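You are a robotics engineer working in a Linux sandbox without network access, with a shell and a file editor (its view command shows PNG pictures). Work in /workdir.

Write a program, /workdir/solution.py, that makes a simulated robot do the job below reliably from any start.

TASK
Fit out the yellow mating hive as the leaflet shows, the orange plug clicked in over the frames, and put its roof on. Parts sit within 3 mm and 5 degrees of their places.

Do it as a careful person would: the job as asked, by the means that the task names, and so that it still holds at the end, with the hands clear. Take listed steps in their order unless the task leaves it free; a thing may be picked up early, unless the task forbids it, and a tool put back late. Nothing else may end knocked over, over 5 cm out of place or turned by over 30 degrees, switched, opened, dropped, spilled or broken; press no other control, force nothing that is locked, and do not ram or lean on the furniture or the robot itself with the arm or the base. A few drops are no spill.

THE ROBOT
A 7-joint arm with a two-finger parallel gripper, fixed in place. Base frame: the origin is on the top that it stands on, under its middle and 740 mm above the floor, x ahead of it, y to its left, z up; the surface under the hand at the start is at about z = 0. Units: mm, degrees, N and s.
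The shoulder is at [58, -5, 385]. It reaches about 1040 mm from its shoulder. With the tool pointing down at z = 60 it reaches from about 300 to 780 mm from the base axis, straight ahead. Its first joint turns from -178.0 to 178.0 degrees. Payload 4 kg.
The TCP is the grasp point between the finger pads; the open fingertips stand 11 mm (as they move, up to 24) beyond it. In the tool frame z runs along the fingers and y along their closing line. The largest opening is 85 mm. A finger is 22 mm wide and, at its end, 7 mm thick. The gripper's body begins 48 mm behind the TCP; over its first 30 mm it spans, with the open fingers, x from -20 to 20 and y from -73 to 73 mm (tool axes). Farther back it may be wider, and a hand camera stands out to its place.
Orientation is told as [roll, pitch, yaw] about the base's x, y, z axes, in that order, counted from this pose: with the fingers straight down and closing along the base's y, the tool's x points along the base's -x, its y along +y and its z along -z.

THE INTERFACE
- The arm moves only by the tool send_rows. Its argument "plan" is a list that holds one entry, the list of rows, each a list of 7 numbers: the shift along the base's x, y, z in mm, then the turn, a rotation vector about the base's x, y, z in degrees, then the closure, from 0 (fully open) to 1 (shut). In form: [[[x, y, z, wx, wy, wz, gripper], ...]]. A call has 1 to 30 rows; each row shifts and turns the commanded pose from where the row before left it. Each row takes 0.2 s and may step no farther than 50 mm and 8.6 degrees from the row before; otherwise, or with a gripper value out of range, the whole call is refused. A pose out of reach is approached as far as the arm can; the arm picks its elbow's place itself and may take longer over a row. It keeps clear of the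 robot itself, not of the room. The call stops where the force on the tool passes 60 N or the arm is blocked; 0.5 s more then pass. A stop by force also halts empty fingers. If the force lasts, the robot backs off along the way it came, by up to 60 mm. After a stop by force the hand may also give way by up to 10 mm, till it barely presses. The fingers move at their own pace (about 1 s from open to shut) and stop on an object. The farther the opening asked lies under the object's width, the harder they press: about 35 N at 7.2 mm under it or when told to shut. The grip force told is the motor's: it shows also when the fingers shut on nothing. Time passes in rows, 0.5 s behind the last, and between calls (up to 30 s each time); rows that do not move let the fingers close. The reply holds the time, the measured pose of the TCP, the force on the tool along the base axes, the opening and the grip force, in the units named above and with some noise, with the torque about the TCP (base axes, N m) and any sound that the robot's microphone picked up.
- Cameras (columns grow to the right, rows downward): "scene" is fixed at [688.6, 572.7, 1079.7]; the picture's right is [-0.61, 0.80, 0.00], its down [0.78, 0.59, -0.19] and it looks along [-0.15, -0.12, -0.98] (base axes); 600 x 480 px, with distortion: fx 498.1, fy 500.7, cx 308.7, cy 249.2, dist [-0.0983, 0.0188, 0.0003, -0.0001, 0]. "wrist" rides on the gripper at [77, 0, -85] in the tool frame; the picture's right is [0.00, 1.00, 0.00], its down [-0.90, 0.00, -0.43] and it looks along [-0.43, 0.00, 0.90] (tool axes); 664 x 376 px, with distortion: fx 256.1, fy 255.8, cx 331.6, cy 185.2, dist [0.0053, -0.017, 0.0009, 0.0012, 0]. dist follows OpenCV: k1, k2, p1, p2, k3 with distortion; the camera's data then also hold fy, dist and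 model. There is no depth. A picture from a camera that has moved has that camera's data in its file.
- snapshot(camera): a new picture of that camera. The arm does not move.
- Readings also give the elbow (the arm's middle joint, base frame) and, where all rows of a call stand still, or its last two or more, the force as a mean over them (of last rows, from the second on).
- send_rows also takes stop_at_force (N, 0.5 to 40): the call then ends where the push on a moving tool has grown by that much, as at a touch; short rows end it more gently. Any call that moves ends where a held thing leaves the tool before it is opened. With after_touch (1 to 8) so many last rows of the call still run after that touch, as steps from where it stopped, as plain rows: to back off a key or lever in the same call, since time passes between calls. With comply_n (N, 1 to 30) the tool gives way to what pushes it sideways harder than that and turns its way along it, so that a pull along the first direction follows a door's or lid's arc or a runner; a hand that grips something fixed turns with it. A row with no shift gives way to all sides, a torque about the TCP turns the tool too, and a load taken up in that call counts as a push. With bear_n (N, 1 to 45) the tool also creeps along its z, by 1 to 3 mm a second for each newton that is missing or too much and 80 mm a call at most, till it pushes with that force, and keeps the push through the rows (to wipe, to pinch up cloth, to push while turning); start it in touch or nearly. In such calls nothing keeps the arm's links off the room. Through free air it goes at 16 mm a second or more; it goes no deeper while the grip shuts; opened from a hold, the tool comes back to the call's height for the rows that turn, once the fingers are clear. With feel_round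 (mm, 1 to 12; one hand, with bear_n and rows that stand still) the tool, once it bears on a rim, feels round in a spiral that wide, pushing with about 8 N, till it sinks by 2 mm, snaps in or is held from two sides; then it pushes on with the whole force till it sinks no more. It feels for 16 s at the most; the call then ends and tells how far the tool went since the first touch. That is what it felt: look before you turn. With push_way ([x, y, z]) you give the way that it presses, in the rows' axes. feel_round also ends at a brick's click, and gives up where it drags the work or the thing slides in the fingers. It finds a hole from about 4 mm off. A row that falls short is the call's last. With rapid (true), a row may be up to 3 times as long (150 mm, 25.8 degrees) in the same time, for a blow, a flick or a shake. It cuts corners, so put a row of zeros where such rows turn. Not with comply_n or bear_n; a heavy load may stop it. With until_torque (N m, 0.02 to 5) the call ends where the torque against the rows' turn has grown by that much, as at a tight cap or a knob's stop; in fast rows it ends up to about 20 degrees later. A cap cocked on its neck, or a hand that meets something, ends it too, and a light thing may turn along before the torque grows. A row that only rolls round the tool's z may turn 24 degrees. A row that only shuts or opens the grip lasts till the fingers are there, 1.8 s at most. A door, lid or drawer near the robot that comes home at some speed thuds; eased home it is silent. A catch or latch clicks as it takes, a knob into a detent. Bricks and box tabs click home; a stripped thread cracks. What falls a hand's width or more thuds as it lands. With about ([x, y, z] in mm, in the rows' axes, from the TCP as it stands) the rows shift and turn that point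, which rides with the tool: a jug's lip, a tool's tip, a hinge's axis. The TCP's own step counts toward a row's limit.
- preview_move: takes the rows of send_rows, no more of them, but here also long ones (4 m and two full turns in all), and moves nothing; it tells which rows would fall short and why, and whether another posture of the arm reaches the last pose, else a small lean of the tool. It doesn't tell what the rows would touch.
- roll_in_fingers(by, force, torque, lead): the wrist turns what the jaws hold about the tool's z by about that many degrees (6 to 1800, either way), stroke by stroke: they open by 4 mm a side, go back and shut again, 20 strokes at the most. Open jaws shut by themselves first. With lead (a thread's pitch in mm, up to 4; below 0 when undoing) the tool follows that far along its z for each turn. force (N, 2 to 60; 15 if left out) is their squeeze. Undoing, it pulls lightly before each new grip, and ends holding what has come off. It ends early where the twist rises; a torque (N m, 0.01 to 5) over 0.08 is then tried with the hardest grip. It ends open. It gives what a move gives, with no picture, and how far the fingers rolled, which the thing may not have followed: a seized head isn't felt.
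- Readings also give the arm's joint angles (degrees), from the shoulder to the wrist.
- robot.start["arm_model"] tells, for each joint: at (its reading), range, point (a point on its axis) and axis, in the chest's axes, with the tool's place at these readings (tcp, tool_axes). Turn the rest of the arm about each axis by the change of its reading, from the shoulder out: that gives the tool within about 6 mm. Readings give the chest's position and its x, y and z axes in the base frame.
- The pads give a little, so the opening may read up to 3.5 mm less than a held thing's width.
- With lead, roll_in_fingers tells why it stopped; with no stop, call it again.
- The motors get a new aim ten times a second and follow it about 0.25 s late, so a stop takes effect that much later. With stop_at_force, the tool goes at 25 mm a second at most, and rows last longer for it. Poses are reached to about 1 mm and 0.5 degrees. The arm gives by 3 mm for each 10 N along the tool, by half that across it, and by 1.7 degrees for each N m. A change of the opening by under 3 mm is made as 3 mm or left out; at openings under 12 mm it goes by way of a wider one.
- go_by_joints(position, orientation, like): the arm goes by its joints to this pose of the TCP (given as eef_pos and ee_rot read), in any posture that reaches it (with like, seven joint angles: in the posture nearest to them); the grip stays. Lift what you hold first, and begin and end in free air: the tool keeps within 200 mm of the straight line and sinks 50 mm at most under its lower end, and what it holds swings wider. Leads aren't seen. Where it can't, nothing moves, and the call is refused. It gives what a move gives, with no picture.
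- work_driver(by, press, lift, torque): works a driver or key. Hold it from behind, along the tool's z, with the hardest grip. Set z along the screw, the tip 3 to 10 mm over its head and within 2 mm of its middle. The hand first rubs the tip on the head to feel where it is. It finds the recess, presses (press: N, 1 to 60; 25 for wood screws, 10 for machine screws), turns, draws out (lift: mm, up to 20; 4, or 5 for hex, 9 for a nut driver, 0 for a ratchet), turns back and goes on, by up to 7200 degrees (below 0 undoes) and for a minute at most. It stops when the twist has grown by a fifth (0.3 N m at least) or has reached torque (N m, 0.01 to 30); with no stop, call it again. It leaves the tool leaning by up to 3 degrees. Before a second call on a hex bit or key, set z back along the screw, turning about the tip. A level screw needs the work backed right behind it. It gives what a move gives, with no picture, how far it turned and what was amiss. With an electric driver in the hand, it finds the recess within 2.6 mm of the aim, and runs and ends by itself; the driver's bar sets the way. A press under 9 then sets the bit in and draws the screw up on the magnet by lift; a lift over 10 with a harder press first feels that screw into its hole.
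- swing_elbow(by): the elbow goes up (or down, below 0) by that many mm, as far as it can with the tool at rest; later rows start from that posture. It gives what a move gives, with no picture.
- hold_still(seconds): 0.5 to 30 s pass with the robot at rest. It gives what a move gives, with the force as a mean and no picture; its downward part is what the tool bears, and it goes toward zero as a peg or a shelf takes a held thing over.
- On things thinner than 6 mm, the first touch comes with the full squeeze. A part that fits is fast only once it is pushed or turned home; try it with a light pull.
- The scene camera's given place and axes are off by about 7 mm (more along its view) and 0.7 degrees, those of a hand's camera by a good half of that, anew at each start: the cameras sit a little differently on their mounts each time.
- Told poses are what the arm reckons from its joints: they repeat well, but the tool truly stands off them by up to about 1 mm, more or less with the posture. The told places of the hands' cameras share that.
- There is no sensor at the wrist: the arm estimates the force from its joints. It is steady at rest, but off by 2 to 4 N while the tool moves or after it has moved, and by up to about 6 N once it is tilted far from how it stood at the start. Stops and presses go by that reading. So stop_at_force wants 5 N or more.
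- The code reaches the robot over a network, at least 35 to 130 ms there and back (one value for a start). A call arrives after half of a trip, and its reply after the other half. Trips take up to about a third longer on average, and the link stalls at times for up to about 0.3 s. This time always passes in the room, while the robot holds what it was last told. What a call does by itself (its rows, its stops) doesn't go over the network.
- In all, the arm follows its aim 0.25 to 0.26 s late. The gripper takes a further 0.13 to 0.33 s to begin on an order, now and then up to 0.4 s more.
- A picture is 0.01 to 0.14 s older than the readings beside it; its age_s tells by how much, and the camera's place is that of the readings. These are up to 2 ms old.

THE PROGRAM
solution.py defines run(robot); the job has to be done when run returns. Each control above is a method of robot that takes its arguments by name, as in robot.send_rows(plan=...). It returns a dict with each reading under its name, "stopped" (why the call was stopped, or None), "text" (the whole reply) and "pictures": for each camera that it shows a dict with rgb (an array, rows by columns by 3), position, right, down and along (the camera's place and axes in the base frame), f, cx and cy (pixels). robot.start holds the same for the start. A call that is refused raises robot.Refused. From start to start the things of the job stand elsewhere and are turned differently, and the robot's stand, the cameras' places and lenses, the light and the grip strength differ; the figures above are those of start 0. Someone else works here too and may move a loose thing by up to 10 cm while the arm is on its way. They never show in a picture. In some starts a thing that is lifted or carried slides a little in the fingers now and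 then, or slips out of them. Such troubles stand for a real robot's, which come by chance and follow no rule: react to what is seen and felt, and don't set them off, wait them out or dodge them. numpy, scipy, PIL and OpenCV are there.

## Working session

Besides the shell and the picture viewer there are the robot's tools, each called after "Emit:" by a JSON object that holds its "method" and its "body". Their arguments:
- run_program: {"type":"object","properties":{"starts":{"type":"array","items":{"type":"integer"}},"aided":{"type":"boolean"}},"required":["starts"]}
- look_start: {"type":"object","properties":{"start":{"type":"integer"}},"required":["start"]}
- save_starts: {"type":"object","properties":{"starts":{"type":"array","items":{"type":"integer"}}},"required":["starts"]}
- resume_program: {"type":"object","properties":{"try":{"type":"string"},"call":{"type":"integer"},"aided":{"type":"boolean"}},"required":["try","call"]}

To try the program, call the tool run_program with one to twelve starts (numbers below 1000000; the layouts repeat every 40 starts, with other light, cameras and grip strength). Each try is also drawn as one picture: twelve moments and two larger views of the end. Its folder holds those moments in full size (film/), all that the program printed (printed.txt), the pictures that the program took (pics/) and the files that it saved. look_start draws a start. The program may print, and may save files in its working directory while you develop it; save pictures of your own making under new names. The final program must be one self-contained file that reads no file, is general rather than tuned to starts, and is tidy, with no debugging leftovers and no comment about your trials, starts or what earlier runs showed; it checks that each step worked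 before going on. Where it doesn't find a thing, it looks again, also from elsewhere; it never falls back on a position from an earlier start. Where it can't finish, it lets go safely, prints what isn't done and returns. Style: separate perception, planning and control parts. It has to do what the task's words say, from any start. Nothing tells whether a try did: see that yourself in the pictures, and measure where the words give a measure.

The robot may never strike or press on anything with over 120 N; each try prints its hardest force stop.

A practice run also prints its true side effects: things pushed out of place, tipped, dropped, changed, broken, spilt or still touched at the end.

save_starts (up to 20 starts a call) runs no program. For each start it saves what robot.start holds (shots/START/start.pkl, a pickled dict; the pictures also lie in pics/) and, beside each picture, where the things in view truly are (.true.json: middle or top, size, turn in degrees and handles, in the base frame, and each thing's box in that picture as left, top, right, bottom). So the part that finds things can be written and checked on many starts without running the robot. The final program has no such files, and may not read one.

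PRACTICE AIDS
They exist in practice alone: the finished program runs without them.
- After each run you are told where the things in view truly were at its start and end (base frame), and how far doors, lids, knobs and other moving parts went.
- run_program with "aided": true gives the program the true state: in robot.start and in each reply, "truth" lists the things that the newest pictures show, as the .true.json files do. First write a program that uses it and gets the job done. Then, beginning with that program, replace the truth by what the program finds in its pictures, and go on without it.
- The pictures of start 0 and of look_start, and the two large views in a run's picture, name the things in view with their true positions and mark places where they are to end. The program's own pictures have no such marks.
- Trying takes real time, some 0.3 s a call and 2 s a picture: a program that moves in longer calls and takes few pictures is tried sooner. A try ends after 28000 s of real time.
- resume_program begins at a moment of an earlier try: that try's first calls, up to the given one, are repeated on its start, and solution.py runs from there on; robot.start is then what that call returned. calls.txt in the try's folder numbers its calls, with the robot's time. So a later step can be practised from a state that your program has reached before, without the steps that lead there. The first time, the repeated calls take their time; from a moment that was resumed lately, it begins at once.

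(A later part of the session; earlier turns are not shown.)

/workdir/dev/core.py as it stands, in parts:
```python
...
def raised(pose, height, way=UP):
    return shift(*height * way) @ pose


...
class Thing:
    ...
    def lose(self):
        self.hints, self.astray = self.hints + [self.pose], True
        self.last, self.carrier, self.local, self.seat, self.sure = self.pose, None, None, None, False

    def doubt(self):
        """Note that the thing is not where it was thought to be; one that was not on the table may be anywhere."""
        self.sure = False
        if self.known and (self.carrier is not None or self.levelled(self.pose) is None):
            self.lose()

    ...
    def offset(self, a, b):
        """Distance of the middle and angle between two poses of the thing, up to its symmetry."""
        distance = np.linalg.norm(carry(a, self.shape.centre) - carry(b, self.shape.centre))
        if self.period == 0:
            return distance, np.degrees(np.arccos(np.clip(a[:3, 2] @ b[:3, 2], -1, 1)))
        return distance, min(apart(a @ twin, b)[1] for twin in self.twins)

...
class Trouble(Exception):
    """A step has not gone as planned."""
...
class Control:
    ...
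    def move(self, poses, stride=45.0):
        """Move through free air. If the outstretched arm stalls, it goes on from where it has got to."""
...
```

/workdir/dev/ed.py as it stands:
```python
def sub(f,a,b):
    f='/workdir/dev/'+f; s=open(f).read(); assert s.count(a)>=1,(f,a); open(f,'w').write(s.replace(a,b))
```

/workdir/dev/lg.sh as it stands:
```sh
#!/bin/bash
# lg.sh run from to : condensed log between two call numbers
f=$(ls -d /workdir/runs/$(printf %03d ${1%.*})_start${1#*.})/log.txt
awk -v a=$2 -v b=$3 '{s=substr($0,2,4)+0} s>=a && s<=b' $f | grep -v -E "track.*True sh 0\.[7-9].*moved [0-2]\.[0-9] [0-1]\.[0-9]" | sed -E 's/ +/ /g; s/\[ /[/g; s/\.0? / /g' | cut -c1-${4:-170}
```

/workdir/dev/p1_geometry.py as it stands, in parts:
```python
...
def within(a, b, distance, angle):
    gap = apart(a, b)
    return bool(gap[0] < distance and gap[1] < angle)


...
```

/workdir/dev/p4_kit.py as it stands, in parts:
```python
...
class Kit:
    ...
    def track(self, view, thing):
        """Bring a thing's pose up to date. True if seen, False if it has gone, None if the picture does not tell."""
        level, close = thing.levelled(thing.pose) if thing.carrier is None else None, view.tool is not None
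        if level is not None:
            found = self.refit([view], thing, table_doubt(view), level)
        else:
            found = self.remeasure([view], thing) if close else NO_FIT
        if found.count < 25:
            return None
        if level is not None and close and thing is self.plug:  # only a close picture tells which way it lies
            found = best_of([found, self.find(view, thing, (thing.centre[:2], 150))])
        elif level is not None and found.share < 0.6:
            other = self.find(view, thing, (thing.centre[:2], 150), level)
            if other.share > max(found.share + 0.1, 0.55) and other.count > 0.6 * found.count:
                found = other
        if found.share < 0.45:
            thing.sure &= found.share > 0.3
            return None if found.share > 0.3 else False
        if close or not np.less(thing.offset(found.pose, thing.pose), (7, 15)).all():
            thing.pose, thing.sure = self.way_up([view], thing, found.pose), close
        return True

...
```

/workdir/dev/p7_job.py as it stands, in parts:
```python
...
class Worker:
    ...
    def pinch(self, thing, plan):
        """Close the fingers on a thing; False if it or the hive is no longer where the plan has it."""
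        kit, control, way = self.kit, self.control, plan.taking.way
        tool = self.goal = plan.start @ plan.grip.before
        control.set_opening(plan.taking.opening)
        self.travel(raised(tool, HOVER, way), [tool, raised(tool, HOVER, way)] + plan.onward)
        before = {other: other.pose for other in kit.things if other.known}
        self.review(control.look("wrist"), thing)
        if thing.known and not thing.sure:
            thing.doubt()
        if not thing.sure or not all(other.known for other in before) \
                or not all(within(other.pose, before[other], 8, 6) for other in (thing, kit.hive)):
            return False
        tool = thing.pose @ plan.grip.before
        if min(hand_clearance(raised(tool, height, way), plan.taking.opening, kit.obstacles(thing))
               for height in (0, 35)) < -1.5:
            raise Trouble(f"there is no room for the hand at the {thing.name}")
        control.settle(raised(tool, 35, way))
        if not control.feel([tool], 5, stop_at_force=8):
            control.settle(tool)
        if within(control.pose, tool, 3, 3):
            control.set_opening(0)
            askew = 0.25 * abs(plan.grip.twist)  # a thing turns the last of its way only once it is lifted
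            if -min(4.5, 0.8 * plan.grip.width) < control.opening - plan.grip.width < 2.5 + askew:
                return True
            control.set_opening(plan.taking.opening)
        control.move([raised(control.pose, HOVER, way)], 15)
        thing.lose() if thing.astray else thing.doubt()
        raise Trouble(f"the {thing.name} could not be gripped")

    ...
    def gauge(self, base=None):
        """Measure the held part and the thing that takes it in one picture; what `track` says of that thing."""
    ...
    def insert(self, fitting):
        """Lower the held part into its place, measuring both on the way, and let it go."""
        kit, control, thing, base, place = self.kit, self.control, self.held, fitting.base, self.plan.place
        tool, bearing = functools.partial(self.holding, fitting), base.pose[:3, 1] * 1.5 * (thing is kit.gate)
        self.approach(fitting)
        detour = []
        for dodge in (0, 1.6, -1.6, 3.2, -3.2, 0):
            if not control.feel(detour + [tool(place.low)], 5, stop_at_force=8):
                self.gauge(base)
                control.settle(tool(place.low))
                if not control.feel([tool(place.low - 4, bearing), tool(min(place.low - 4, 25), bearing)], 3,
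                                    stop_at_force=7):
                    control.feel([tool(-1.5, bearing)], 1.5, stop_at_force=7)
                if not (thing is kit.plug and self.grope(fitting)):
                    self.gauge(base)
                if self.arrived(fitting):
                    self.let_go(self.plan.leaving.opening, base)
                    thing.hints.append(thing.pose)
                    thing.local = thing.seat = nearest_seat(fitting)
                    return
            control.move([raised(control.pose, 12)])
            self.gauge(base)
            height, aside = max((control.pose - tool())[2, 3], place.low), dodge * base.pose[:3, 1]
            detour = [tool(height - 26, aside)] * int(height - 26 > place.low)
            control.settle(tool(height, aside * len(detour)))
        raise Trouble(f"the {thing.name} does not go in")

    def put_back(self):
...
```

```bash
cd /workdir/dev; cat p6_control.py; cat ed.py; cat build.sh; cat mk.py
```

```text
# =============================================================================
# Control: moving the arm, working the fingers, taking pictures
# =============================================================================

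class Trouble(Exception):
    """A step has not gone as planned."""


class Dropped(Trouble):
    """The held thing has left the fingers."""


class Missing(Trouble):
    """A thorough search has not found a thing."""


class Hopeless(Trouble):
    """Trying again would not help."""


def ramped_strides(length, top, gain):
    """The lengths of the rows of one call, which grow and shrink by `gain`, and cover at most this length."""
    for count in range(1, 31):
        rank = np.arange(1, count + 1)
        strides = np.minimum(gain * np.minimum(rank, rank[::-1]), top)
        if strides.sum() >= length:
            break
    return strides * min(length / strides.sum(), 1.0)


class Control:
    """The robot, commanded by poses. `aim` is the commanded pose, and `pose` the measured one."""

    def __init__(self, robot, hand):
        self.robot, self.hand, self.clicked = robot, hand, False
        self.note(robot.start)
        self.aim = self.pose
        self.arm = Kinematics(robot.start["arm_model"], np.array(robot.start["chest position"]))
        self.cameras = {"wrist": Camera([3, 3, 3, 0.4, 0.4, 0.4]), "scene": Camera([8, 8, 12, 0.7, 0.7, 0.7])}
        self.closure = float(np.clip(1 - self.opening / 85, 0, 1))

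    def note(self, reading):
        self.reading, self.hand.pose = reading, pose_of_reading(reading)
        self.clicked |= bool(re.search(r"heard:.*(snap|click)", reading.get("text") or ""))

    @property
    def pose(self):
        return self.hand.pose

    @property
    def posture(self):
        return np.array(self.reading["joint angles"], float)

    @property
    def opening(self):
        return self.reading["gripper_width"]

    def send(self, steps, **options):
        rows = [[float(value) for value in step] + [self.closure] for step in steps]
        self.note(self.robot.send_rows(plan=[rows], **options))
        stop = self.reading["stopped"] or ("out of reach" if "out of reach" in self.reading["text"] else "")
        self.aim = self.pose if stop else functools.reduce(nudged, steps, self.aim)
        if "left the tool" in stop:
            raise Dropped("it slipped out of the fingers")
        return stop

    def feel(self, poses, stride=45.0, **options):
        """Move through the poses, starting and ending gently; why the move was stopped, if it was."""
        path = [self.aim] + list(poses)
        marks = np.cumsum([0] + [max(apart(a, b) * np.array([1, 5.5])) + 1e-6 for a, b in zip(path, path[1:])])
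        stretch = max(np.hypot(*self.arm.wrist(pose)[:2]) for pose in path)
        gain, done, stop = np.interp(stretch, (560, 660), (12, 4)), 0.0, ""
        while done < marks[-1] - 1e-7 and not stop:
            places = done + np.cumsum(ramped_strides(marks[-1] - done, stride, gain))
            numbers = np.interp(places, marks, np.arange(len(path))) - 1e-9
            rows = [nudged(path[int(n)], n % 1 * difference(path[int(n) + 1], path[int(n)])) for n in numbers]
            done, stop = places[-1], self.send([difference(b, a) for a, b in zip([self.aim] + rows, rows)], **options)
        return stop

    def move(self, poses, stride=45.0):
        """Move through free air. If the outstretched arm stalls, it goes on from where it has got to."""
        for _ in range(4):
            path, idle = through([self.aim] + poses, 5), np.array(self.reading["force"])
            stop = self.feel(poses, stride)
            pushed = np.linalg.norm(self.reading["force"] - idle) > 15
            if "blocked" not in stop or pushed or self.arm.slack(self.pose) > 60:
                break
            done = np.argmin([apart(self.pose, pose)[0] for pose in path])
            poses = [shift(*(self.pose - path[done])[:2, 3]) @ pose for pose in path[done:]]
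        if not stop and apart(self.pose, poses[-1])[0] > 2:
            stop = self.send([np.zeros(6)])
            self.aim = self.pose
        if self.reading["stopped"] or apart(self.pose, poses[-1])[0] > 12:
            raise Trouble(f"the arm did not get through ({stop})")

    def settle(self, pose):
        """Move straight to a pose, and correct what is missing."""
        self.move([pose], 20)
        for _ in range(2):
            if not within(self.pose, pose, 0.3, 0.15):
                self.aim = self.pose
                self.move([pose])

    def press(self, most):
        """Push down ever harder, giving way to the sides, till something clicks or the force is reached."""
        idle = np.array(self.reading["force"])
        for _ in range(20):
            force = self.reading["force"] - idle
            if self.clicked or force[2] > most or self.send([np.r_[0.15 * force[:2], -1.5, 0, 0, 0]] * 2):
                break

    def swing(self, posture):
        """Go by the joints to a posture in free air; whether the arm has found a way."""
        pose = self.arm.forward(posture[None])[0][0]
        try:
            self.note(self.robot.go_by_joints(position=pose[:3, 3].tolist(), like=posture.tolist(),
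                                              orientation=angles_of_pose(pose).tolist()))
        except self.robot.Refused:
            return False
        self.aim = self.pose
        if self.reading["stopped"]:
            raise Trouble(f"the arm did not get through ({self.reading['stopped']})")
        return True

    def set_opening(self, opening):
        self.closure = float(np.clip(1 - opening / 85, 0, 1))
        self.send([np.zeros(6)])

    def look(self, name):
        self.send([np.zeros(6)])
        return self.view(name, self.robot.snapshot(camera=name)["pictures"][name])

    def view(self, name, picture):
        tool, opening = self.pose.copy(), round(min(self.opening, 85))
        if name == "wrist":
            axes = np.c_[picture["right"], picture["down"], picture["along"]]
            tool[:3, :3] = Rotation.from_matrix(axes @ WRIST_MOUNT[:3, :3].T).as_matrix()
            self.hand.pose = tool
            hand = [(finger_shape(opening), tool), (knuckle_shape(opening), tool)]
            return View(picture, self.cameras[name], hand, tool)
        robot = [(finger_shape(opening), tool), (palm_shape(opening), tool), (STAND, np.eye(4)), (POLE, np.eye(4))]
        return View(picture, self.cameras[name], robot + self.arm.bodies(self.posture))
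def sub(f,a,b):
    f='/workdir/dev/'+f; s=open(f).read(); assert s.count(a)>=1,(f,a); open(f,'w').write(s.replace(a,b))
#!/bin/bash
cd /workdir/dev; cat p[0-9]_*.py > core.py; cp core.py ../solution.py
# usage: mk.py [state=path] [only=a,b] [exp=file] [save=0]  -> development build of solution.py
import sys,base64,glob,pickle
a=dict(x.split('=') for x in sys.argv[1:])
core=''.join(open(f).read() for f in sorted(glob.glob('/workdir/dev/p[0-9]_*.py')))
key='        found = max(fits, key=merit)\n'; assert core.count(key)==1
core=core.replace(key,key+'        self.debug = fits, np.array([uncovered(view, part.shape, f.pose, RED) for f in fits]), np.array([merit(f) for f in fits])\n')
open('/workdir/dev/core.py','w').write(core)
st=base64.b64encode(open(a['state'],'rb').read()).decode() if 'state' in a else ''
if st: print('resume at call',pickle.load(open(a['state'],'rb'))['calls'])
s=core+f"\nSTATE={st!r}\nONLY={a['only'].split(',') if 'only' in a else None}\nSAVE={a.get('save','1')}\n"+open('/workdir/dev/hook.py').read()
if 'exp' in a: s+='\n'+open(a['exp']).read()
compile(s,'s','exec'); open('/workdir/solution.py','w').write(s)
```

```bash
cd /workdir/dev; export OMP_NUM_THREADS=1; mkdir -p bak34; cp p*.py bak34/; python - <<'E'
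from ed import sub
sub('p4_kit.py','''        if close or not np.less(thing.offset(found.pose, thing.pose), (7, 15)).all():
            thing.pose, thing.sure''','''        if thing is self.hive and thing.sure and found.count < 150 and within(found.pose, thing.pose, 6, 3):
            return True  # a glimpse confirms a pose, but is too little to improve on it
        if close or not np.less(thing.offset(found.pose, thing.pose), (7, 15)).all():
            thing.pose, thing.sure''')
sub('p7_job.py','''        thing.lose() if thing.astray else thing.doubt()
''','''        if thing.astray:
            thing.lose()
        else:
            thing.doubt()
''')
E
grep -n "def within" -A6 p1_geometry.py; grep -n "def apart" -A6 p1_geometry.py; cat hook.py; ls ../runs | tail -15; ls ../runs/034_start82 | head -80
```

```text
64:def within(a, b, distance, angle):
65-    gap = apart(a, b)
66-    return bool(gap[0] < distance and gap[1] < angle)
67-
68-
69-def raised(pose, height, way=UP):
70-    return shift(*height * way) @ pose
58:def apart(a, b):
59-    """Distance and angle between two poses."""
60-    chord = np.linalg.norm(a[:3, :3] - b[:3, :3]) / np.sqrt(8)
61-    return np.linalg.norm(a[:3, 3] - b[:3, 3]), np.degrees(2 * np.arcsin(min(chord, 1.0)))
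62-
63-
64-def within(a, b, distance, angle):


# ---- development hook ----
import time as _time, pickle as _pickle, base64 as _b64, traceback as _tb, zlib as _zlib
np.set_printoptions(precision=1, suppress=True, linewidth=200)
_S = dict(calls=0, w=None, truth=[], shots=0, depth=0, f=None)
def _log(*a, show=False):
    w = _S['w']; s = ' '.join([f"[{_S['calls']:3d} {w.control.reading['time'] if w else 0:4.0f}s]"] + [str(x) for x in a])
    if _S['f'] is None: _S['f'] = open('log.txt', 'w')
    print(s, file=_S['f'], flush=True)
    if show: print(s, flush=True)
class _Robot:
    def __init__(s, r): s.r, s.start, s.Refused = r, r.start, r.Refused
    def __getattr__(s, n):
        f = getattr(s.r, n)
        def g(**k):
            try: out = f(**k)
            except s.Refused as e: _log('   REFUSED', n, e, {a: np.round(b).tolist() for a, b in k.items() if a != 'plan'}, _S['w'].control.posture, _S['w'].control.pose[:3, 3]); raise
            _S['calls'] += 1
            if out.get('truth'): _S['truth'] = out['truth']
            if n == 'snapshot':
                w = _S['w']; _S['shots'] += 1
                if SAVE: _pickle.dump(dict(cam=k['camera'], pic=out['pictures'][k['camera']], reading={a: b for a, b in w.control.reading.items() if a not in ('pictures',)}, state=_state(w, w.held is None and any(t.last is not None for t in w.kit.things)), truth=out.get('truth')), open(f"v{_S['calls']:03d}.pkl", 'wb'))
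            else:
                extra = [l for l in out['text'].splitlines() if not l.startswith('stopped') and any(x in l.lower() for x in ('sound', 'heard', 'short', 'reach', 'click', 'thud', 'slid', 'left the'))]
                if out.get('stopped') or extra: _log('   !', n, {a: b for a, b in k.items() if a != 'plan'}, (out.get('stopped') or '').split(';')[0].replace('the force on the tool changed by as much as was asked','touch'), extra, 'F', out['force'], 'z', out['eef_pos'][2])
                elif n == 'go_by_joints': _log('   swing', np.array(out['joint angles']) - k['like'])
            return out
        return g
def _state(w, pal=True):
    k = w.kit; allt = k.things + [k.hand]
    return dict(pal={n: _zlib.compress(c.palette.astype(np.float16).tobytes(), 1) for n, c in w.control.cameras.items() if pal}, things=[(t.local, None if t.carrier is None else allt.index(t.carrier), t.sure, t.last) for t in allt], bench=k.bench,
                cams={n: (c.error.copy(), list(c.greys), c.calibrated) for n, c in w.control.cameras.items()}, closure=w.control.closure,
                astray=[t.astray for t in allt], seats=[t.seat for t in allt], hints={i: t.hints for i, t in enumerate(allt)}, held=w.held and allt.index(w.held), model=_S['model'], calls=_S['calls'],
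                clicked=w.control.clicked, width=w.plan and w.plan.grip.width, home=w.home)
def _restore(w, s):
    k = w.kit; allt = k.things + [k.hand]
    for t, (l, c, su, la) in zip(k.things, s['things']): t.local, t.carrier, t.sure, t.last = l, None if c is None else allt[c], su, la
    for n, p in s.get('pal', {}).items(): c = w.control.cameras[n]; c.palette[:] = np.frombuffer(_zlib.decompress(p), np.float16).reshape(c.palette.shape)
    for t, x in zip(allt, s.get('astray', ())): t.astray = x
    for t, x in zip(allt, s.get('seats', [t.seat if t.carrier is k.rack else None for t in allt])): t.seat = x
    w.control.clicked = s.get('clicked', False); k.bench = s['bench']; w.control.closure = s['closure']; _S['calls'] = s['calls']
    for n, (e, g, c) in s['cams'].items(): m = w.control.cameras[n]; m.error[:] = e; m.greys = g; m.calibrated = c; m.correct()
    w.home = s.get('home', w.home); [setattr(allt[i], 'hints', p) for i, p in s['hints'].items()]; w.held = None if s['held'] is None else allt[s['held']]
def _wrap(cls, name, show, quiet=False):
    f = getattr(cls, name)
    def g(self, *a, **k):
        t = _time.process_time(); pre = show(self, a, None, None); _S['depth'] += quiet
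        try: r = f(self, *a, **k)
        finally: _S['depth'] -= quiet
        m = show(self, a, r, pre or 0)
        if m and not _S['depth']: _log(f'  {name}', m, f'({_time.process_time() - t:.1f}s)' if _time.process_time() - t > 1.5 else '')
        return r
    setattr(cls, name, g)
def _rel(P, Q): return np.r_[(inverse(Q) @ P)[:3, 3], rotvec(inverse(Q) @ P)]
def _err(t):
    c = [np.array(x['centre']) - t.centre for x in _S['truth'] if x['name'].split()[-1] in t.name.split() and ('rest' in t.name) == ('rest' in x['name'])] if t.known else []
    return f' TRUE{min(c, key=np.linalg.norm)}' if c else ''
def _plan(s, a, r, pre):
    if pre is None: return
    if r is None: return a[0].name + ' None'
    T = r.start @ r.grip.tool; U = r.place.pose @ r.grip.tool
    return f"{a[0].name} cost {r.cost:.1f} w{r.grip.width} gc{r.grip.cost:.1f} tw{r.grip.twist} open {r.taking.opening}/{r.leaving.opening} way {r.taking.way} tilt {np.degrees(np.arccos(-T[2,2])):.0f}->{np.degrees(np.arccos(-U[2,2])):.0f} entry {r.place.entry} {'' if r.onward else 'SWING'}"
def _gauge(s, a, r, pre):
    if pre is None: return [a[1].pose]
    return f"{a[1].name} {r} pick {s.debug[2].argmax()} sh {s.debug[0][s.debug[2].argmax()].share:.2f} dpart {_rel(a[1].pose, pre[0])} in hive {_rel(a[1].pose, s.hive.pose) if s.hive.known else ''}" + _err(a[1])
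def _track(s, a, r, pre):
    if pre is None: _S['fit'] = NO_FIT; return [a[1].pose]
    d = a[1].offset(a[1].pose, pre[0]); t = a[1]
    if a[0].tool is not None or r is False or d[0] > 3: return f"{t.name} {'W' if a[0].tool is not None else 'S'} {r} sh {_S['fit'].share:.2f} n {_S['fit'].count} moved {d[0]:.1f} {d[1]:.1f}" + (f' local {_rel(t.pose, t.carrier.pose)}' if t.carrier else '') + _err(t)
def _refit(s, a, r, pre):
    if pre is not None: _S['fit'] = r
def _find(s, a, r, pre):
    if pre is None: return
    return f"{a[1].name} {'W' if a[0].tool is not None else 'S'} sh {r.share:.2f} n {r.count} " + ('NONE' if r.pose is None else str(carry(r.pose, a[1].shape.centre)))
def _hooks():
    _wrap(Planner, 'stage', lambda s, a, r, pre: _plan(s, [a[0].thing], r, pre), True); _wrap(Planner, 'clear_away', _plan, True); _wrap(Planner, 'rake', lambda s, a, r, pre: pre is not None and str(r and (r[0][:3, 3], r[1][:3, 3])), True); _wrap(Planner, 'plan', _plan); _wrap(Planner, 'shunt', lambda s, a, r, pre: pre is not None and (r and f'{r.cost:.1f} {_rel(r.place.pose, r.start)} at {r.grip.pinch}' or 'None'), True); _wrap(Kit, 'gauge', _gauge, True); _wrap(Kit, 'track', _track, True); _wrap(Kit, 'refit', _refit); _wrap(Kit, 'remeasure', _refit); _wrap(Kit, 'find', _find)
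    def _seek(s, a, r, pre):
        if pre is None: return
        f = r; t = a[1]
        if f.pose is None: return t.name + ' none'
        c = carry(f.pose, t.shape.centre); e = [np.array(x['centre']) - c for x in _S['truth'] if x['name'].split()[-1] in t.name.split() and 'rest' not in x['name']]
        return f"{t.name} sh {f.share:.2f} n {f.count} at {c} up {f.pose[2, :3].round(2).tolist()}" + (f' TRUE{min(e, key=np.linalg.norm)}' if e else '')
    _wrap(Kit, 'seek', _seek, True); _wrap(Kit, 'sight_hive', lambda s, a, r, pre: pre is not None and f'{r.share:.2f}', True)
    doubt = Thing.doubt
    def d(self): _log(' > doubt', self.name); doubt(self)
    Thing.doubt = d
    _wrap(Control, 'feel', lambda s, a, r, pre: pre is not None and not r and apart(s.pose, a[0][-1])[0] > 2.5 and f'off {difference(s.pose, a[0][-1])} slack {s.arm.slack(a[0][-1]):.0f}')
    _wrap(Control, 'set_opening', lambda s, a, r, pre: pre is not None and a[0] == 0 and f"width {s.opening} F {s.reading['force']}")
    _wrap(Kit, 'calibrate', lambda s, a, r, pre: pre is not None and str(r) + ' '.join(str(c.error.round(2).tolist()) for c in {v.camera: 0 for v in a[0]}))
    for n in ('hunt', 'free', 'examine', 'inspect', 'pinch', 'shunt', 'lay_down', 'insert', 'verify'):
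        def wrap(n, f):
            def g(self, *a):
                x = getattr(a[0], 'thing', a[0]); _log(' >', n, getattr(x, 'name', ''), show=n in ('hunt', 'shunt', 'free')); return f(self, *a)
            return g
        setattr(Worker, n, wrap(n, getattr(Worker, n)))
    regain = Worker.regain
    def g(self, trouble):
        _log('TROUBLE', trouble, show=True); regain(self, trouble)
        _pickle.dump(_state(self), open(f"s_{_S['calls']:03d}.pkl", 'wb'))
    Worker.regain = g
_hooks()
_real_run = run
def run(robot):
    st = _pickle.loads(_b64.b64decode(STATE)) if STATE else None
    r = _Robot(robot); r.start = dict(robot.start)
    if st: r.start['arm_model'] = st['model']
    if 'eef_pos' not in r.start: r.start.update(robot.send_rows(plan=[[[0]*6+[st['closure']]]]))
    _S.update(model=r.start['arm_model'], calls=0, w=None, f=None, shots=0, truth=[])
    init, steps = Worker.__init__, Worker.steps
    def __init__(self, rb):
        init(self, rb); _S['w'] = self
        if st: _restore(self, st)
    def wrapped(self):
        def step(name, f):
            def g():
                _pickle.dump(_state(self), open(f"s_{name.replace(' ', '')}.pkl", 'wb')); _log('==', name, f'cpu {_time.process_time():.0f}')
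                return f()
            return name, g
        all_ = [step(n, f) for n, f in steps(self)]; names = [n.replace(' ', '') for n, _ in all_]
        if ONLY and ONLY[-1].endswith('+'): return all_[names.index(ONLY[0][:-1]):]
        return [s for s, n in zip(all_, names) if not ONLY or n in ONLY]
    Worker.__init__, Worker.steps = __init__, wrapped
    try:
        if 'experiment' in globals(): experiment(Worker(r))
        else: _real_run(r)
    except Exception: _log(_tb.format_exc()[-1200:], show=True)
    finally: Worker.__init__, Worker.steps = init, steps
    _pickle.dump(_state(_S['w']), open('s_end.pkl', 'wb')); _log('END', f"cpu {_time.process_time():.0f} shots {_S['shots']}", show=True)
032_start72
032_start74
032_start75
033_start66
034_start77
034_start78
034_start79
034_start80
034_start81
034_start82
034_start83
034_start84
034_start85
034_start86
034_start87
calls.txt
film
film.png
log.txt
pics
printed.txt
s_113.pkl
s_199.pkl
s_215.pkl
s_231.pkl
s_246.pkl
s_261.pkl
s_276.pkl
s_291.pkl
s_306.pkl
s_321.pkl
s_347.pkl
s_362.pkl
s_379.pkl
s_397.pkl
s_412.pkl
s_431.pkl
s_448.pkl
s_466.pkl
s_482.pkl
s_504.pkl
s_521.pkl
s_end.pkl
s_feeder.pkl
s_gate.pkl
s_survey.pkl
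solution.py
v002.pkl
v007.pkl
v011.pkl
v014.pkl
v016.pkl
v018.pkl
v021.pkl
v027.pkl
v042.pkl
v051.pkl
v055.pkl
v059.pkl
v077.pkl
v083.pkl
v090.pkl
v094.pkl
v096.pkl
v099.pkl
v103.pkl
v115.pkl
v119.pkl
v123.pkl
v126.pkl
v132.pkl
v146.pkl
v155.pkl
v158.pkl
v163.pkl
v177.pkl
v186.pkl
v189.pkl
v193.pkl
v201.pkl
v204.pkl
v209.pkl
v217.pkl
v220.pkl
v225.pkl
v233.pkl
v236.pkl
v240.pkl
v248.pkl
v251.pkl
v255.pkl
v263.pkl
v266.pkl
v270.pkl
v278.pkl
```

```bash
cd /workdir/dev; export OMP_NUM_THREADS=1; python - <<'E'
from ed import sub
sub('p7_job.py','''            control.move([raised(control.pose, 12)])
            self.gauge(base)
''','''            control.move([raised(control.pose, 12)])
            kit.hive.sure = False
            self.gauge(base)
''')
sub('p7_job.py','''        raise Trouble(f"the {thing.name} does not go in")
''','''        kit.hive.sure = False
        raise Trouble(f"the {thing.name} does not go in")
''')
E
./lg.sh 34.82 95 135 170; python mk.py state=../runs/034_start82/s_113.pkl only=feeder
```

```text
[96 144s] > inspect feeder
[99 150s] find feeder W sh 0.96 n 140 [137.5 350.3 45.4] (1.6s)
[99 150s] plan feeder cost 2 w12 gc0.8 tw0 open 30/24 way [0 0 1.] tilt 5->5 entry 116 (1.9s)
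[99 150s] > pinch feeder
[111 169s] set_opening width 11.8 F [-2.2, -0.6, 0.7] 
[112 169s] ! send_rows {} stopped in row 6: the held thing left the tool [] F [0.0, -0.7, -0.5] z 144.1
[112 170s] TROUBLE it slipped out of the fingers
[112 170s] > doubt feeder
[115 172s] > hunt feeder
[115 172s] > examine 
[119 176s] track hive W None sh 0.00 n 0 moved 0 0 TRUE[-0.1 -1.1 -0.2] 
[119 176s] track crown board W None sh 0.00 n 0 moved 0 0 TRUE[-0.9 -3.2 0 ] 
[119 176s] track roof W None sh 0.00 n 0 moved 0 0 TRUE[-1.1 -2.5 -0 ] 
[119 176s] track leaflet W None sh 0.00 n 0 moved 0 0 
[119 176s] track plug W None sh 0.00 n 0 moved 0 0 TRUE[0.2 -1.1 0.2] 
[123 188s] track crown board W None sh 0.00 n 6 moved 0 0 TRUE[-0.9 -3.2 0 ] 
[123 188s] track rack W True sh 0.65 n 66 moved 1 0.1 
[123 188s] track roof W None sh 0.00 n 0 moved 0 0 TRUE[-1.1 -2.5 -0 ] 
[123 188s] track leaflet W None sh 0.00 n 0 moved 0 0 
[123 188s] track plug W True sh 0.57 n 45 moved 1.3 2.5 TRUE[1.4 -0.5 0.2] 
[126 193s] track crown board W True sh 0.84 n 192 moved 3.2 0.4 TRUE[1.5 -1.2 0.1] 
[126 193s] track roof W True sh 0.90 n 119 moved 4.8 0.2 TRUE[3.6 -2 0 ] 
[126 193s] track leaflet W True sh 0.64 n 41 moved 1.5 0.7 
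[126 193s] track plug W True sh 0.64 n 60 moved 1.1 2.8 TRUE[0.5 -1.1 0.2] 
[126 193s] seek feeder sh 0.91 n 446 at [144.6 350.3 44.4] up [0.0, -0.0, -1.0] TRUE[0.4 -0.3 0.6] (8.4s)
[126 193s] plan feeder None 
[126 193s] stage feeder None 
[126 193s] plan feeder None 
[126 193s] stage feeder None 
[126 193s] plan feeder None 
[126 193s] stage feeder None (1.9s)
[126 193s] plan feeder None 
[126 193s] stage feeder None 
[126 193s] > free feeder
[126 193s] clear_away feeder cost 6.1 w50 gc0.7 tw0 open 68/62 way [0 0 1.] tilt 45->45 entry 30 (2.7s)
[126 193s] > pinch feeder
[129 214s] swing [0 0.3 -0.3 -0.2 0.3 0.4 -0.3]
resume at call 113
```

Emit:
{"method": "resume_program", "body": {"try": "034_start82", "call": 113, "aided": true}}

```text
start 82: the program ran to its end; ended at 265 s after 55 calls; force stops 0; side effects: none; picture: runs/035_start82/film.png
truly, at the start (base frame, mm): yellow mating hive middle [492.0, 534.0, 57.0], turned 179.0 degrees; little comb frame middle [290.0, 550.0, 51.0], turned 177.0 degrees; little comb frame middle [250.0, 552.0, 51.0], turned 177.0 degrees; little comb frame middle [210.0, 555.0, 51.0], turned 177.0 degrees; little comb frame middle [170.0, 557.0, 51.0], turned 177.0 degrees; white queen excluder middle [132.0, 559.0, 55.0], turned 177.0 degrees; red entrance gate middle [328.0, 365.0, 3.0], turned -42.0 degrees; blue bee feeder middle [138.0, 350.0, 45.0], turned -178.0 degrees; plywood crown board middle [781.0, 354.0, 12.0], turned -2.0 degrees; tin hive roof middle [813.0, 539.0, 31.0], turned 178.0 degrees; orange cell plug middle [522.0, 368.0, 14.0], turned -35.0 degrees; hive leaflet middle [625.0, 117.0, 133.0], turned -180.0 degrees
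truly, at the end (base frame, mm): yellow mating hive middle [492.0, 533.0, 57.0], turned 179.0 degrees; little comb frame middle [290.0, 550.0, 51.0], turned 177.0 degrees; little comb frame middle [250.0, 552.0, 51.0], turned 177.0 degrees; little comb frame middle [210.0, 555.0, 51.0], turned 177.0 degrees; little comb frame middle [170.0, 557.0, 51.0], turned 177.0 degrees; white queen excluder middle [132.0, 559.0, 55.0], turned 177.0 degrees; red entrance gate middle [547.0, 602.0, 52.0], turned 179.0 degrees; blue bee feeder middle [414.0, 521.0, 57.0], turned 179.0 degrees; plywood crown board middle [781.0, 354.0, 12.0], turned -2.0 degrees; tin hive roof middle [813.0, 539.0, 31.0], turned 178.0 degrees; orange cell plug middle [522.0, 368.0, 14.0], turned -35.0 degrees; slotted frame holder middle [194.0, 556.0, 15.0], turned 177.0 degrees; wooden plug rest middle [230.0, 295.0, 12.0], turned 180.0 degrees
[115  172s]  > hunt feeder
[168  265s] END cpu 22 shots 9
```

```bash
cd /workdir/dev; cat p1_geometry.py p2_models.py
```

```text
import collections
import contextlib
import functools
import itertools
import re
import warnings

import cv2
import numpy as np
from scipy.ndimage import gaussian_filter
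from scipy.optimize import least_squares
from scipy.spatial.distance import cdist
from scipy.spatial.transform import Rotation

# =============================================================================
# Geometry: poses are 4 x 4 matrices, lengths are mm, angles are degrees
# =============================================================================

UP = np.array([0.0, 0.0, 1.0])


def shift(x=0.0, y=0.0, z=0.0):
    pose = np.eye(4)
    pose[:3, 3] = x, y, z
    return pose


def turn(x=0.0, y=0.0, z=0.0):
    """The turn by a rotation vector."""
    pose = np.eye(4)
    pose[:3, :3] = Rotation.from_rotvec([x, y, z], degrees=True).as_matrix()
    return pose


def inverse(pose):
    result = np.eye(4)
    result[:3, :3] = pose[:3, :3].T
    result[:3, 3] = -pose[:3, :3].T @ pose[:3, 3]
    return result


def carry(pose, points):
    return np.asarray(points, float) @ pose[:3, :3].T + pose[:3, 3]


def rotvec(matrix):
    return Rotation.from_matrix(matrix[..., :3, :3]).as_rotvec(degrees=True)


def unit(vectors):
    return vectors / np.maximum(np.linalg.norm(vectors, axis=-1, keepdims=True), 1e-9)


def heading(vector):
    return np.degrees(np.arctan2(vector[1], vector[0]))


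def apart(a, b):
    """Distance and angle between two poses."""
    chord = np.linalg.norm(a[:3, :3] - b[:3, :3]) / np.sqrt(8)
    return np.linalg.norm(a[:3, 3] - b[:3, 3]), np.degrees(2 * np.arcsin(min(chord, 1.0)))


def within(a, b, distance, angle):
    gap = apart(a, b)
    return bool(gap[0] < distance and gap[1] < angle)


def raised(pose, height, way=UP):
    return shift(*height * way) @ pose


def upright(pose):
    """The pose stood on the table."""
    return shift(*pose[:2, 3]) @ turn(z=heading(pose[:2, 0]))


def turned_about(pose, point, **rotation):
    """The pose turned about a point, in the outer axes."""
    return shift(*point) @ turn(**rotation) @ shift(*-np.asarray(point)) @ pose


def nudged(pose, step):
    """The pose shifted by step[:3] and turned by step[3:] about its own origin, in the outer axes."""
    result = turn(*step[3:]) @ pose
    result[:3, 3] = pose[:3, 3] + step[:3]
    return result


def difference(pose, origin):
    """The step that nudges origin to pose."""
    return np.r_[pose[:3, 3] - origin[:3, 3], rotvec(pose[:3, :3] @ origin[:3, :3].T)]


def between(a, b, count):
    """Evenly spaced poses after a, up to b."""
    step = difference(b, a)
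    return [nudged(a, step * (i + 1) / count) for i in range(count)]


def line(a, b, stride=40.0):
    """Poses on the straight way from a to b, no farther apart than a row may go."""
    distance, angle = apart(a, b)
    return between(a, b, int(max(distance / stride, angle / (stride / 5.5))) + 1)


def through(poses, stride=40.0):
    return [pose for a, b in zip(poses, poses[1:]) for pose in line(a, b, stride)]


TOOL_DOWN = turn(y=180)


def pose_of_reading(reading):
    pose = shift(*reading["eef_pos"])
    pose[:3, :3] = Rotation.from_euler("xyz", reading["ee_rot"], degrees=True).as_matrix()
    return pose @ TOOL_DOWN


def angles_of_pose(pose):
    with warnings.catch_warnings():
        warnings.simplefilter("ignore")
        return Rotation.from_matrix((pose @ TOOL_DOWN)[:3, :3]).as_euler("xyz", degrees=True)


# =============================================================================
# Models: the parts of the kit and the robot's hand, as boxes and round rods
# =============================================================================

MATERIALS = ["yellow", "pine", "liner", "brown", "comb", "white", "red", "blue", "orange", "wax",
             "ply", "tin", "green", "hole", "paper", "mesh", "robot"]
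YELLOW, PINE, LINER, BROWN, COMB, WHITE, RED, BLUE, ORANGE, WAX, PLY, TIN, GREEN, HOLE, PAPER, MESH, ROBOT = range(17)
BACKGROUND = -1
CORNERS = np.array(list(itertools.product((0, 1), repeat=3)))
BOX_EDGES = [(a, b) for a in range(8) for b in range(a) if np.abs(CORNERS[a] - CORNERS[b]).sum() == 1]


class Shape:
    """Boxes are (x0, x1, y0, y1, z0, z1, material); rods, along z, are (x, y, radius, z0, z1, material)."""

    def __init__(self, boxes=(), rods=()):
        self.boxes, self.rods = list(boxes), list(rods)
        bounds = self.boxes + [(x - r, x + r, y - r, y + r, z0, z1, m) for x, y, r, z0, z1, m in self.rods]
        bounds = np.array(bounds, float)
        self.low = np.minimum(bounds[:, 0:6:2], bounds[:, 1:6:2])
        self.high = np.maximum(bounds[:, 0:6:2], bounds[:, 1:6:2])
        self.material = bounds[:, 6].astype(int)
        self.centre = (self.low.min(0) + self.high.max(0)) / 2
        self.half = self.high.max(0) - self.centre
        self.radius = np.linalg.norm(self.half)
        count = len(self.boxes)
        corners = np.where(CORNERS, self.high[:count, None], self.low[:count, None])
        self.edges = corners[:, BOX_EDGES].reshape(-1, 2, 3)
        self.skins = {}

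    def cast(self, origin, rays):
        """Distance, material and face number of what each unit ray meets first."""
        count, rows = len(self.boxes), np.arange(len(rays))
        slope = 1 / np.where(np.abs(rays) < 1e-9, 1e-9, rays)
        low, high = self.low - origin, self.high - origin
        enter = np.full((len(rays), len(low)), -np.inf)
        leave, side = -enter, np.zeros(enter.shape, int)
        for axis in range(3):
            a, b = low[:, axis] * slope[:, axis, None], high[:, axis] * slope[:, axis, None]
            near, leave = np.minimum(a, b), np.minimum(leave, np.maximum(a, b))
            side[near > enter] = axis
            enter = np.maximum(enter, near)
        for i, (x, y, radius, *_) in enumerate(self.rods, count):
            offset = origin[:2] - (x, y)
            a, b = np.sum(rays[:, :2] ** 2, 1) + 1e-12, rays[:, :2] @ offset
            square = b * b - a * (offset @ offset - radius ** 2)
            root = np.sqrt(np.maximum(square, 0))
            side[(-b - root) / a > enter[:, i] - 1e-6, i] = 0
            enter[:, i] = np.where(square > 0, np.maximum(enter[:, i], (-b - root) / a), np.inf)
            leave[:, i] = np.minimum(leave[:, i], (-b + root) / a)
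        enter[(enter > leave) | (enter < 0)] = np.inf
        first = enter.argmin(1)
        axis = side[rows, first]
        level = np.where(rays[rows, axis] > 0, self.low[first, axis], self.high[first, axis])
        return enter[rows, first], self.material[first], np.round(level * 4).astype(int) * 3 + axis

    def distance(self, points):
        """Distance of each point from the shape, below 0 inside it."""
        rows = np.ascontiguousarray(points.T)
        gap = np.maximum(self.low[..., None] - rows, rows - self.high[..., None])
        for i, (x, y, radius, *_) in enumerate(self.rods, len(self.boxes)):
            gap[i, 0], gap[i, 1] = np.hypot(rows[0] - x, rows[1] - y) - radius, -radius
        return (np.sqrt(np.square(np.maximum(gap, 0)).sum(1)) + np.minimum(gap.max(1), 0)).min(0)

    def skin(self, spacing):
        """Points spread over the surface."""
        if spacing not in self.skins:
            points = []
            for low, high in zip(self.low[:len(self.boxes)], self.high):
                axes = [np.linspace(a, b, int(np.ceil((b - a) / spacing)) + 1) for a, b in zip(low, high)]
                points.append(np.stack(np.meshgrid(*axes), -1).reshape(-1, 3))
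            for x, y, radius, z0, z1, _ in self.rods:
                angle = np.linspace(0, 2 * np.pi, max(12, int(6.3 * radius / spacing)), endpoint=False)
                for z in np.linspace(z0, z1, int(np.ceil((z1 - z0) / spacing)) + 1):
                    points.append(np.c_[x + radius * np.cos(angle), y + radius * np.sin(angle), 0 * angle + z])
            points = np.unique(np.vstack(points).round(2), axis=0)
            self.skins[spacing] = points[self.distance(points) > -0.1]
        return self.skins[spacing]

    def boxes_at(self, pose):
        """The boxes at a pose whose axes lie nearly along the outer ones."""
        square = shift(*pose[:3, 3])
        square[:3, :3] = np.round(pose[:3, :3])
        corners = np.stack([carry(square, self.low), carry(square, self.high)], -1).reshape(-1, 6)
        return [(*corner, box[6]) for corner, box in zip(corners, self.boxes)]


def clearance(points, bodies, enough, table=True):
    """The least distance from the points to the bodies and the table, counted up to `enough`."""
    rows = np.ascontiguousarray(points.T)
    low, high = rows.min(1), rows.max(1)
    least = min(low[2], enough) if table else enough
    for shape, pose in bodies:
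        centre = carry(pose, shape.centre)
        gap = np.maximum(np.maximum(low - centre, centre - high), 0)
        if gap @ gap < (shape.radius + max(least, 0)) ** 2:
            local = pose[:3, :3].T @ (rows - centre[:, None])
            near = np.all(np.abs(local) < shape.half[:, None] + max(least, 0), axis=0)
            if near.any():
                least = min(least, shape.distance(local[:, near].T + shape.centre).min())
    return least


def both_sides(axis, *box):
    """A box and its mirror image across the plane normal to an axis."""
    twin = list(box)
    twin[2 * axis:2 * axis + 2] = -box[2 * axis + 1], -box[2 * axis]
    return [box, tuple(twin)]


# The hive stands on z = 0. Its frames hang at the -x end and its entrance is in the -y wall.
FLOOR, NOTCH, LEDGE, RIM, GUIDE_TOP = 12.0, 96.3, 106.8, 114.0, 52.0
FRAME_X, EXCLUDER_X, FEEDER_X, GATE_X, HOLE_X = (-85.5, -51.7, -17.9, 15.9), 41.8, 78.0, -51.8, -68.5


def hive_shape():
    boxes = [(-121, 121, -74, 74, 0, FLOOR, LINER), (GATE_X - 40, GATE_X + 40, -104, -74, 0, FLOOR, LINER)]
    boxes += both_sides(1, -121, 121, 69, 74, FLOOR, RIM, YELLOW)
    boxes += both_sides(0, 116.4, 121, -69, 69, FLOOR, RIM, YELLOW)
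    boxes += both_sides(0, 105, 116.4, -69, 69, FLOOR, LEDGE, LINER)
    boxes += both_sides(1, -105, 105, 58, 69, FLOOR, NOTCH, LINER)
    cuts = [-105] + [x + s * 8 for x in FRAME_X for s in (-1, 1)] + [EXCLUDER_X - 5, EXCLUDER_X + 5, 105]
    for x0, x1 in zip(cuts[::2], cuts[1::2]):
        boxes += both_sides(1, x0, x1, 58, 69, NOTCH, LEDGE, LINER)
    boxes += both_sides(1, 47, 51, 50, 58, FLOOR, NOTCH, LINER)
    for s in (-1, 1):
        boxes += [(GATE_X + s * 26.5, GATE_X + s * 34.5, -78.5, -74, FLOOR, GUIDE_TOP, LINER),
                  (GATE_X + s * 20, GATE_X + s * 34.5, -82.5, -78.5, FLOOR, GUIDE_TOP, LINER)]
    return Shape(boxes)


HIVE = hive_shape()
SHADOW = Shape([(-105, 105, -58, 58, FLOOR, NOTCH - 3, HOLE)])  # where it is too dark to see once parts hang there

# Frames and the excluder have their origin in the middle of the top bar's upper face.
FRAME = Shape([(-7, 7, -67, 67, -10, 0, PINE), (-5, 5, -54, 54, -86, -80, PINE), (-2, 2, -48, 48, -80, -10, COMB)]
              + both_sides(1, -5, 5, 48, 54, -80, -10, PINE))
EXCLUDER = Shape([(-4, 4, -67, 67, -10, 0, WHITE), (-2, 2, -57, 57, -94.5, -88, WHITE)]
                 + both_sides(1, -2, 2, 50, 57, -88, -10, WHITE) + [(-1, 1, -50, 50, -88, -10, MESH)])

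# The rack's origin is between its second and third slot.
RACK_FRAMES = [shift(x, 0, 94) for x in (-60, -20, 20, 60)]
RACK_EXCLUDER = shift(98, 0, 102.5)
RACK = Shape([(-80, 152, -50, 50, 0, 8, BROWN)]
             + [(x + s * gap, x + s * (gap + 4.5), -30, 30, 8, 30, BROWN) for s in (-1, 1)
                for x, gap in ((-60, 6), (-20, 6), (20, 6), (60, 6), (98, 3), (133, 2.5))])

# The gate's origin is at the foot of its back; its lug points to -y.
GATE = Shape([(-25, 25, -3, 0, 7, 80, RED), (-13, 13, -19, -3, 62, 80, RED)]
             + both_sides(0, 15.5, 25, -3, 0, 0, 7, RED) + both_sides(0, 3.5, 8.5, -3, 0, 0, 7, RED))
FEEDER = Shape([(-22, 22, -53, 53, 0, 3, BLUE), (-22, 22, -6, 6, 76, 90, BLUE)]
               + both_sides(0, 22, 25, -56, 56, 0, 90, BLUE) + both_sides(1, -22, 22, 53, 56, 0, 90, BLUE))

# The plug's origin is under its head.
PLUG = Shape(rods=[(0, 0, 13.8, 0.1, 15.8, ORANGE), (0, 0, 9.3, -5.8, 0.1, ORANGE),
                   (0, 0, 5.3, -16, -5.8, WAX), (0, 0, 3.9, -19, -16, WAX)])
REST = Shape(rods=[(0, 0, 23, 0, 24, BROWN), (0, 0, 10.5, 23, 24.05, HOLE)])
BOARD = Shape([(-114, 114, -67, 67, 0, 6, PLY), (-6, 6, -37.7, 37.7, 6, 24, BROWN)],
              [(HOLE_X, 0, 10.3, 5, 6.05, HOLE)])
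ROOF = Shape([(-130.1, 130.1, -83.1, 83.1, 38.5, 40, TIN), (-44.8, 44.8, -8.9, 8.9, 40, 62, BROWN)]
             + both_sides(0, 124, 130, -83, 83, 0, 38.5, GREEN) + both_sides(1, -124, 124, 77, 83, 0, 38.5, GREEN))

# The leaflet leans back from its foot; nothing is sought in the space under it.
LEAFLET = Shape([(-210, 210, 0, 3, 10, 307, PAPER), (-200, 200, 1, 3, 0, 10, ROBOT)])
LEAFLET_LEAN = turn(x=-31.3)
UNDER_LEAFLET = Shape([(-215, 215, 15, 200, 0, 25, ROBOT)])

# The robot's own foot, plate, column and pole, in the base frame, and the wall behind the bench.
STAND = Shape([(-93, 123, -143, 215, 62, 103, ROBOT)], [(0, 0, 115, 0, 62, ROBOT), (60, 0, 50, 103, 430, ROBOT)])
POLE = Shape(rods=[(-60, 165, 30, 103, 1200, ROBOT)])
WALL = Shape([(100, 1500, -300, -110, 0, 1500, ROBOT)])


def fingertip(width):
    """How far the fingertips stand beyond the TCP at this opening."""
    return np.sqrt(57.5 ** 2 - (width / 2 - 5.7) ** 2) - 33.0


@functools.lru_cache(None)
def finger_shape(width):
    y, z = width / 2, fingertip(width)
    boxes = []
    for box in ((-11, 11, y, y + 7.8, z - 10, z), (-11, 11, y, y + 9.5, z - 20, z - 10),
                (-11, 11, y, y + 12, z - 30, z - 20), (-12, 12, y, y + 16, z - 38, z - 30),
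                (-14, 14, y, y + 31, z - 58, z - 38), (-19.5, 19.5, y - 2, y + 14, z - 58, z - 39)):
        boxes += both_sides(1, *box, ROBOT)
    return Shape(boxes)


@functools.lru_cache(None)
def knuckle_shape(width):
    span, z = max(width / 2 + 31, 48), fingertip(width) - 58
    return Shape([(-20, 20, -span, span, -62, z, ROBOT), (-20, 20, -max(span, 64), max(span, 64), -100, -62, ROBOT)])


@functools.lru_cache(None)
def palm_shape(width):
    fittings = [(36, 70, -6, 6, -128, -94, ROBOT), (64, 101, -15, 15, -121, -80, ROBOT),
                (-64, -36, -18, 18, -128, -82, ROBOT), (38, 80, -47, 47, -172, -138, ROBOT)]
    return Shape(knuckle_shape(width).boxes + fittings, [(0, 0, 39, -140, -78, ROBOT), (0, 0, 47, -200, -140, ROBOT)])


# A place to pinch across a thing's "x", "y" or "z". The hand may slide sideways, tilt about the closing line,
# and come twisted about the thing's z, so that the closing fingers turn the thing.
Handle = collections.namedtuple("Handle", "point closing width slides tilts twists",
                                defaults=[(0,), range(-70, 71, 5), (0,)])
ALL_ROUND = range(0, 360, 15)


class Thing:
    """A rigid body whose pose is known in the base frame, or relative to the thing that carries it.

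    `marks` are the materials by which it is spotted, `rests` the ways in which it can lie on the table,
    `period` is the turn about its z that leaves it the same, and `handles` tell where it is best pinched.
    The `spares` are handles by which it can be got out of an awkward place.
    """

    def __init__(self, name, shape, marks=(), rests=(np.eye(4),), period=360, handles=(), spares=()):
        self.name, self.shape, self.marks, self.period = name, shape, marks, period
        self.handles, self.spares = tuple(handles), tuple(spares)
        self.rests = [shift(z=-carry(rest, shape.skin(6))[:, 2].min()) @ rest for rest in rests]
        self.twins = [np.eye(4)] + [turn(z=180)] * (period < 360)
        self.attitudes = np.array([rest @ twin for rest in self.rests
                                   for twin in self.twins[:1 if abs(rest[2, 2]) > 0.999 else 2]])
        self.carrier, self.local = None, None
        self.seat = None  # its slot in its carrier
        self.sure = False  # whether a close picture has shown it where it is
        self.last = None  # where it was before it was lost
        self.astray = False  # whether it may lie anyhow, after it has been lost
        self.hints = []  # poses near which it may have come to lie

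    @property
    def known(self):
        return self.local is not None and (self.carrier is None or self.carrier.known)

    @property
    def pose(self):
        return self.local if self.carrier is None else self.carrier.pose @ self.local

    @pose.setter
    def pose(self, pose):
        self.local, self.last = pose if self.carrier is None else inverse(self.carrier.pose) @ pose, None

    @property
    def centre(self):
        return carry(self.pose, self.shape.centre)

    def ride(self, carrier, seat=None):
        pose = self.pose
        self.carrier, self.seat = carrier, seat
        self.pose = pose

    def rides(self, other):
        return self.carrier is not None and (self.carrier is other or self.carrier.rides(other))

    def swap(self, other):
        """Change places with a thing that looks the same."""
        self.__dict__, other.__dict__ = dict(vars(other), name=self.name), dict(vars(self), name=other.name)

    def lose(self):
        self.hints, self.astray = self.hints + [self.pose], True
        self.last, self.carrier, self.local, self.seat, self.sure = self.pose, None, None, None, False

    def doubt(self):
        """Note that the thing is not where it was thought to be; one that was not on the table may be anywhere."""
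        self.sure = False
        if self.known and (self.carrier is not None or self.levelled(self.pose) is None):
            self.lose()

    def squared(self, pose):
        """A round thing's pose, named so that its y lies level, across the line from the robot if it stands upright."""
        across = np.cross(UP, pose[:3, 2] if abs(pose[2, 2]) < 0.97 else pose[:3, 3])
        return pose if self.period else pose @ turn(z=heading(across @ pose[:3, :3]) - 90)

    def offset(self, a, b):
        """Distance of the middle and angle between two poses of the thing, up to its symmetry."""
        distance = np.linalg.norm(carry(a, self.shape.centre) - carry(b, self.shape.centre))
        if self.period == 0:
            return distance, np.degrees(np.arccos(np.clip(a[:3, 2] @ b[:3, 2], -1, 1)))
        return distance, min(apart(a @ twin, b)[1] for twin in self.twins)

    def levelled(self, pose):
        """The nearest pose in which the thing rests on the table, or None if this one is far from any."""
        middle = carry(pose, self.shape.centre)
        for rest, twin in itertools.product(self.rests, self.twins):
            up, height = (rest @ twin)[2, :3], carry(rest, self.shape.centre)[2]
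            if self.period == 0:
                up = np.r_[unit(pose[2, :2]) * np.hypot(*up[:2]), up[2]]
            tilt = np.degrees(np.cross(pose[:3, :3] @ up, UP))
            if up @ pose[2, :3] > 0.998 and abs(middle[2] - height) < 3:
                return nudged(pose @ shift(*self.shape.centre), np.r_[0, 0, height - middle[2], tilt]) @ shift(
                    *-self.shape.centre)
        return None
```

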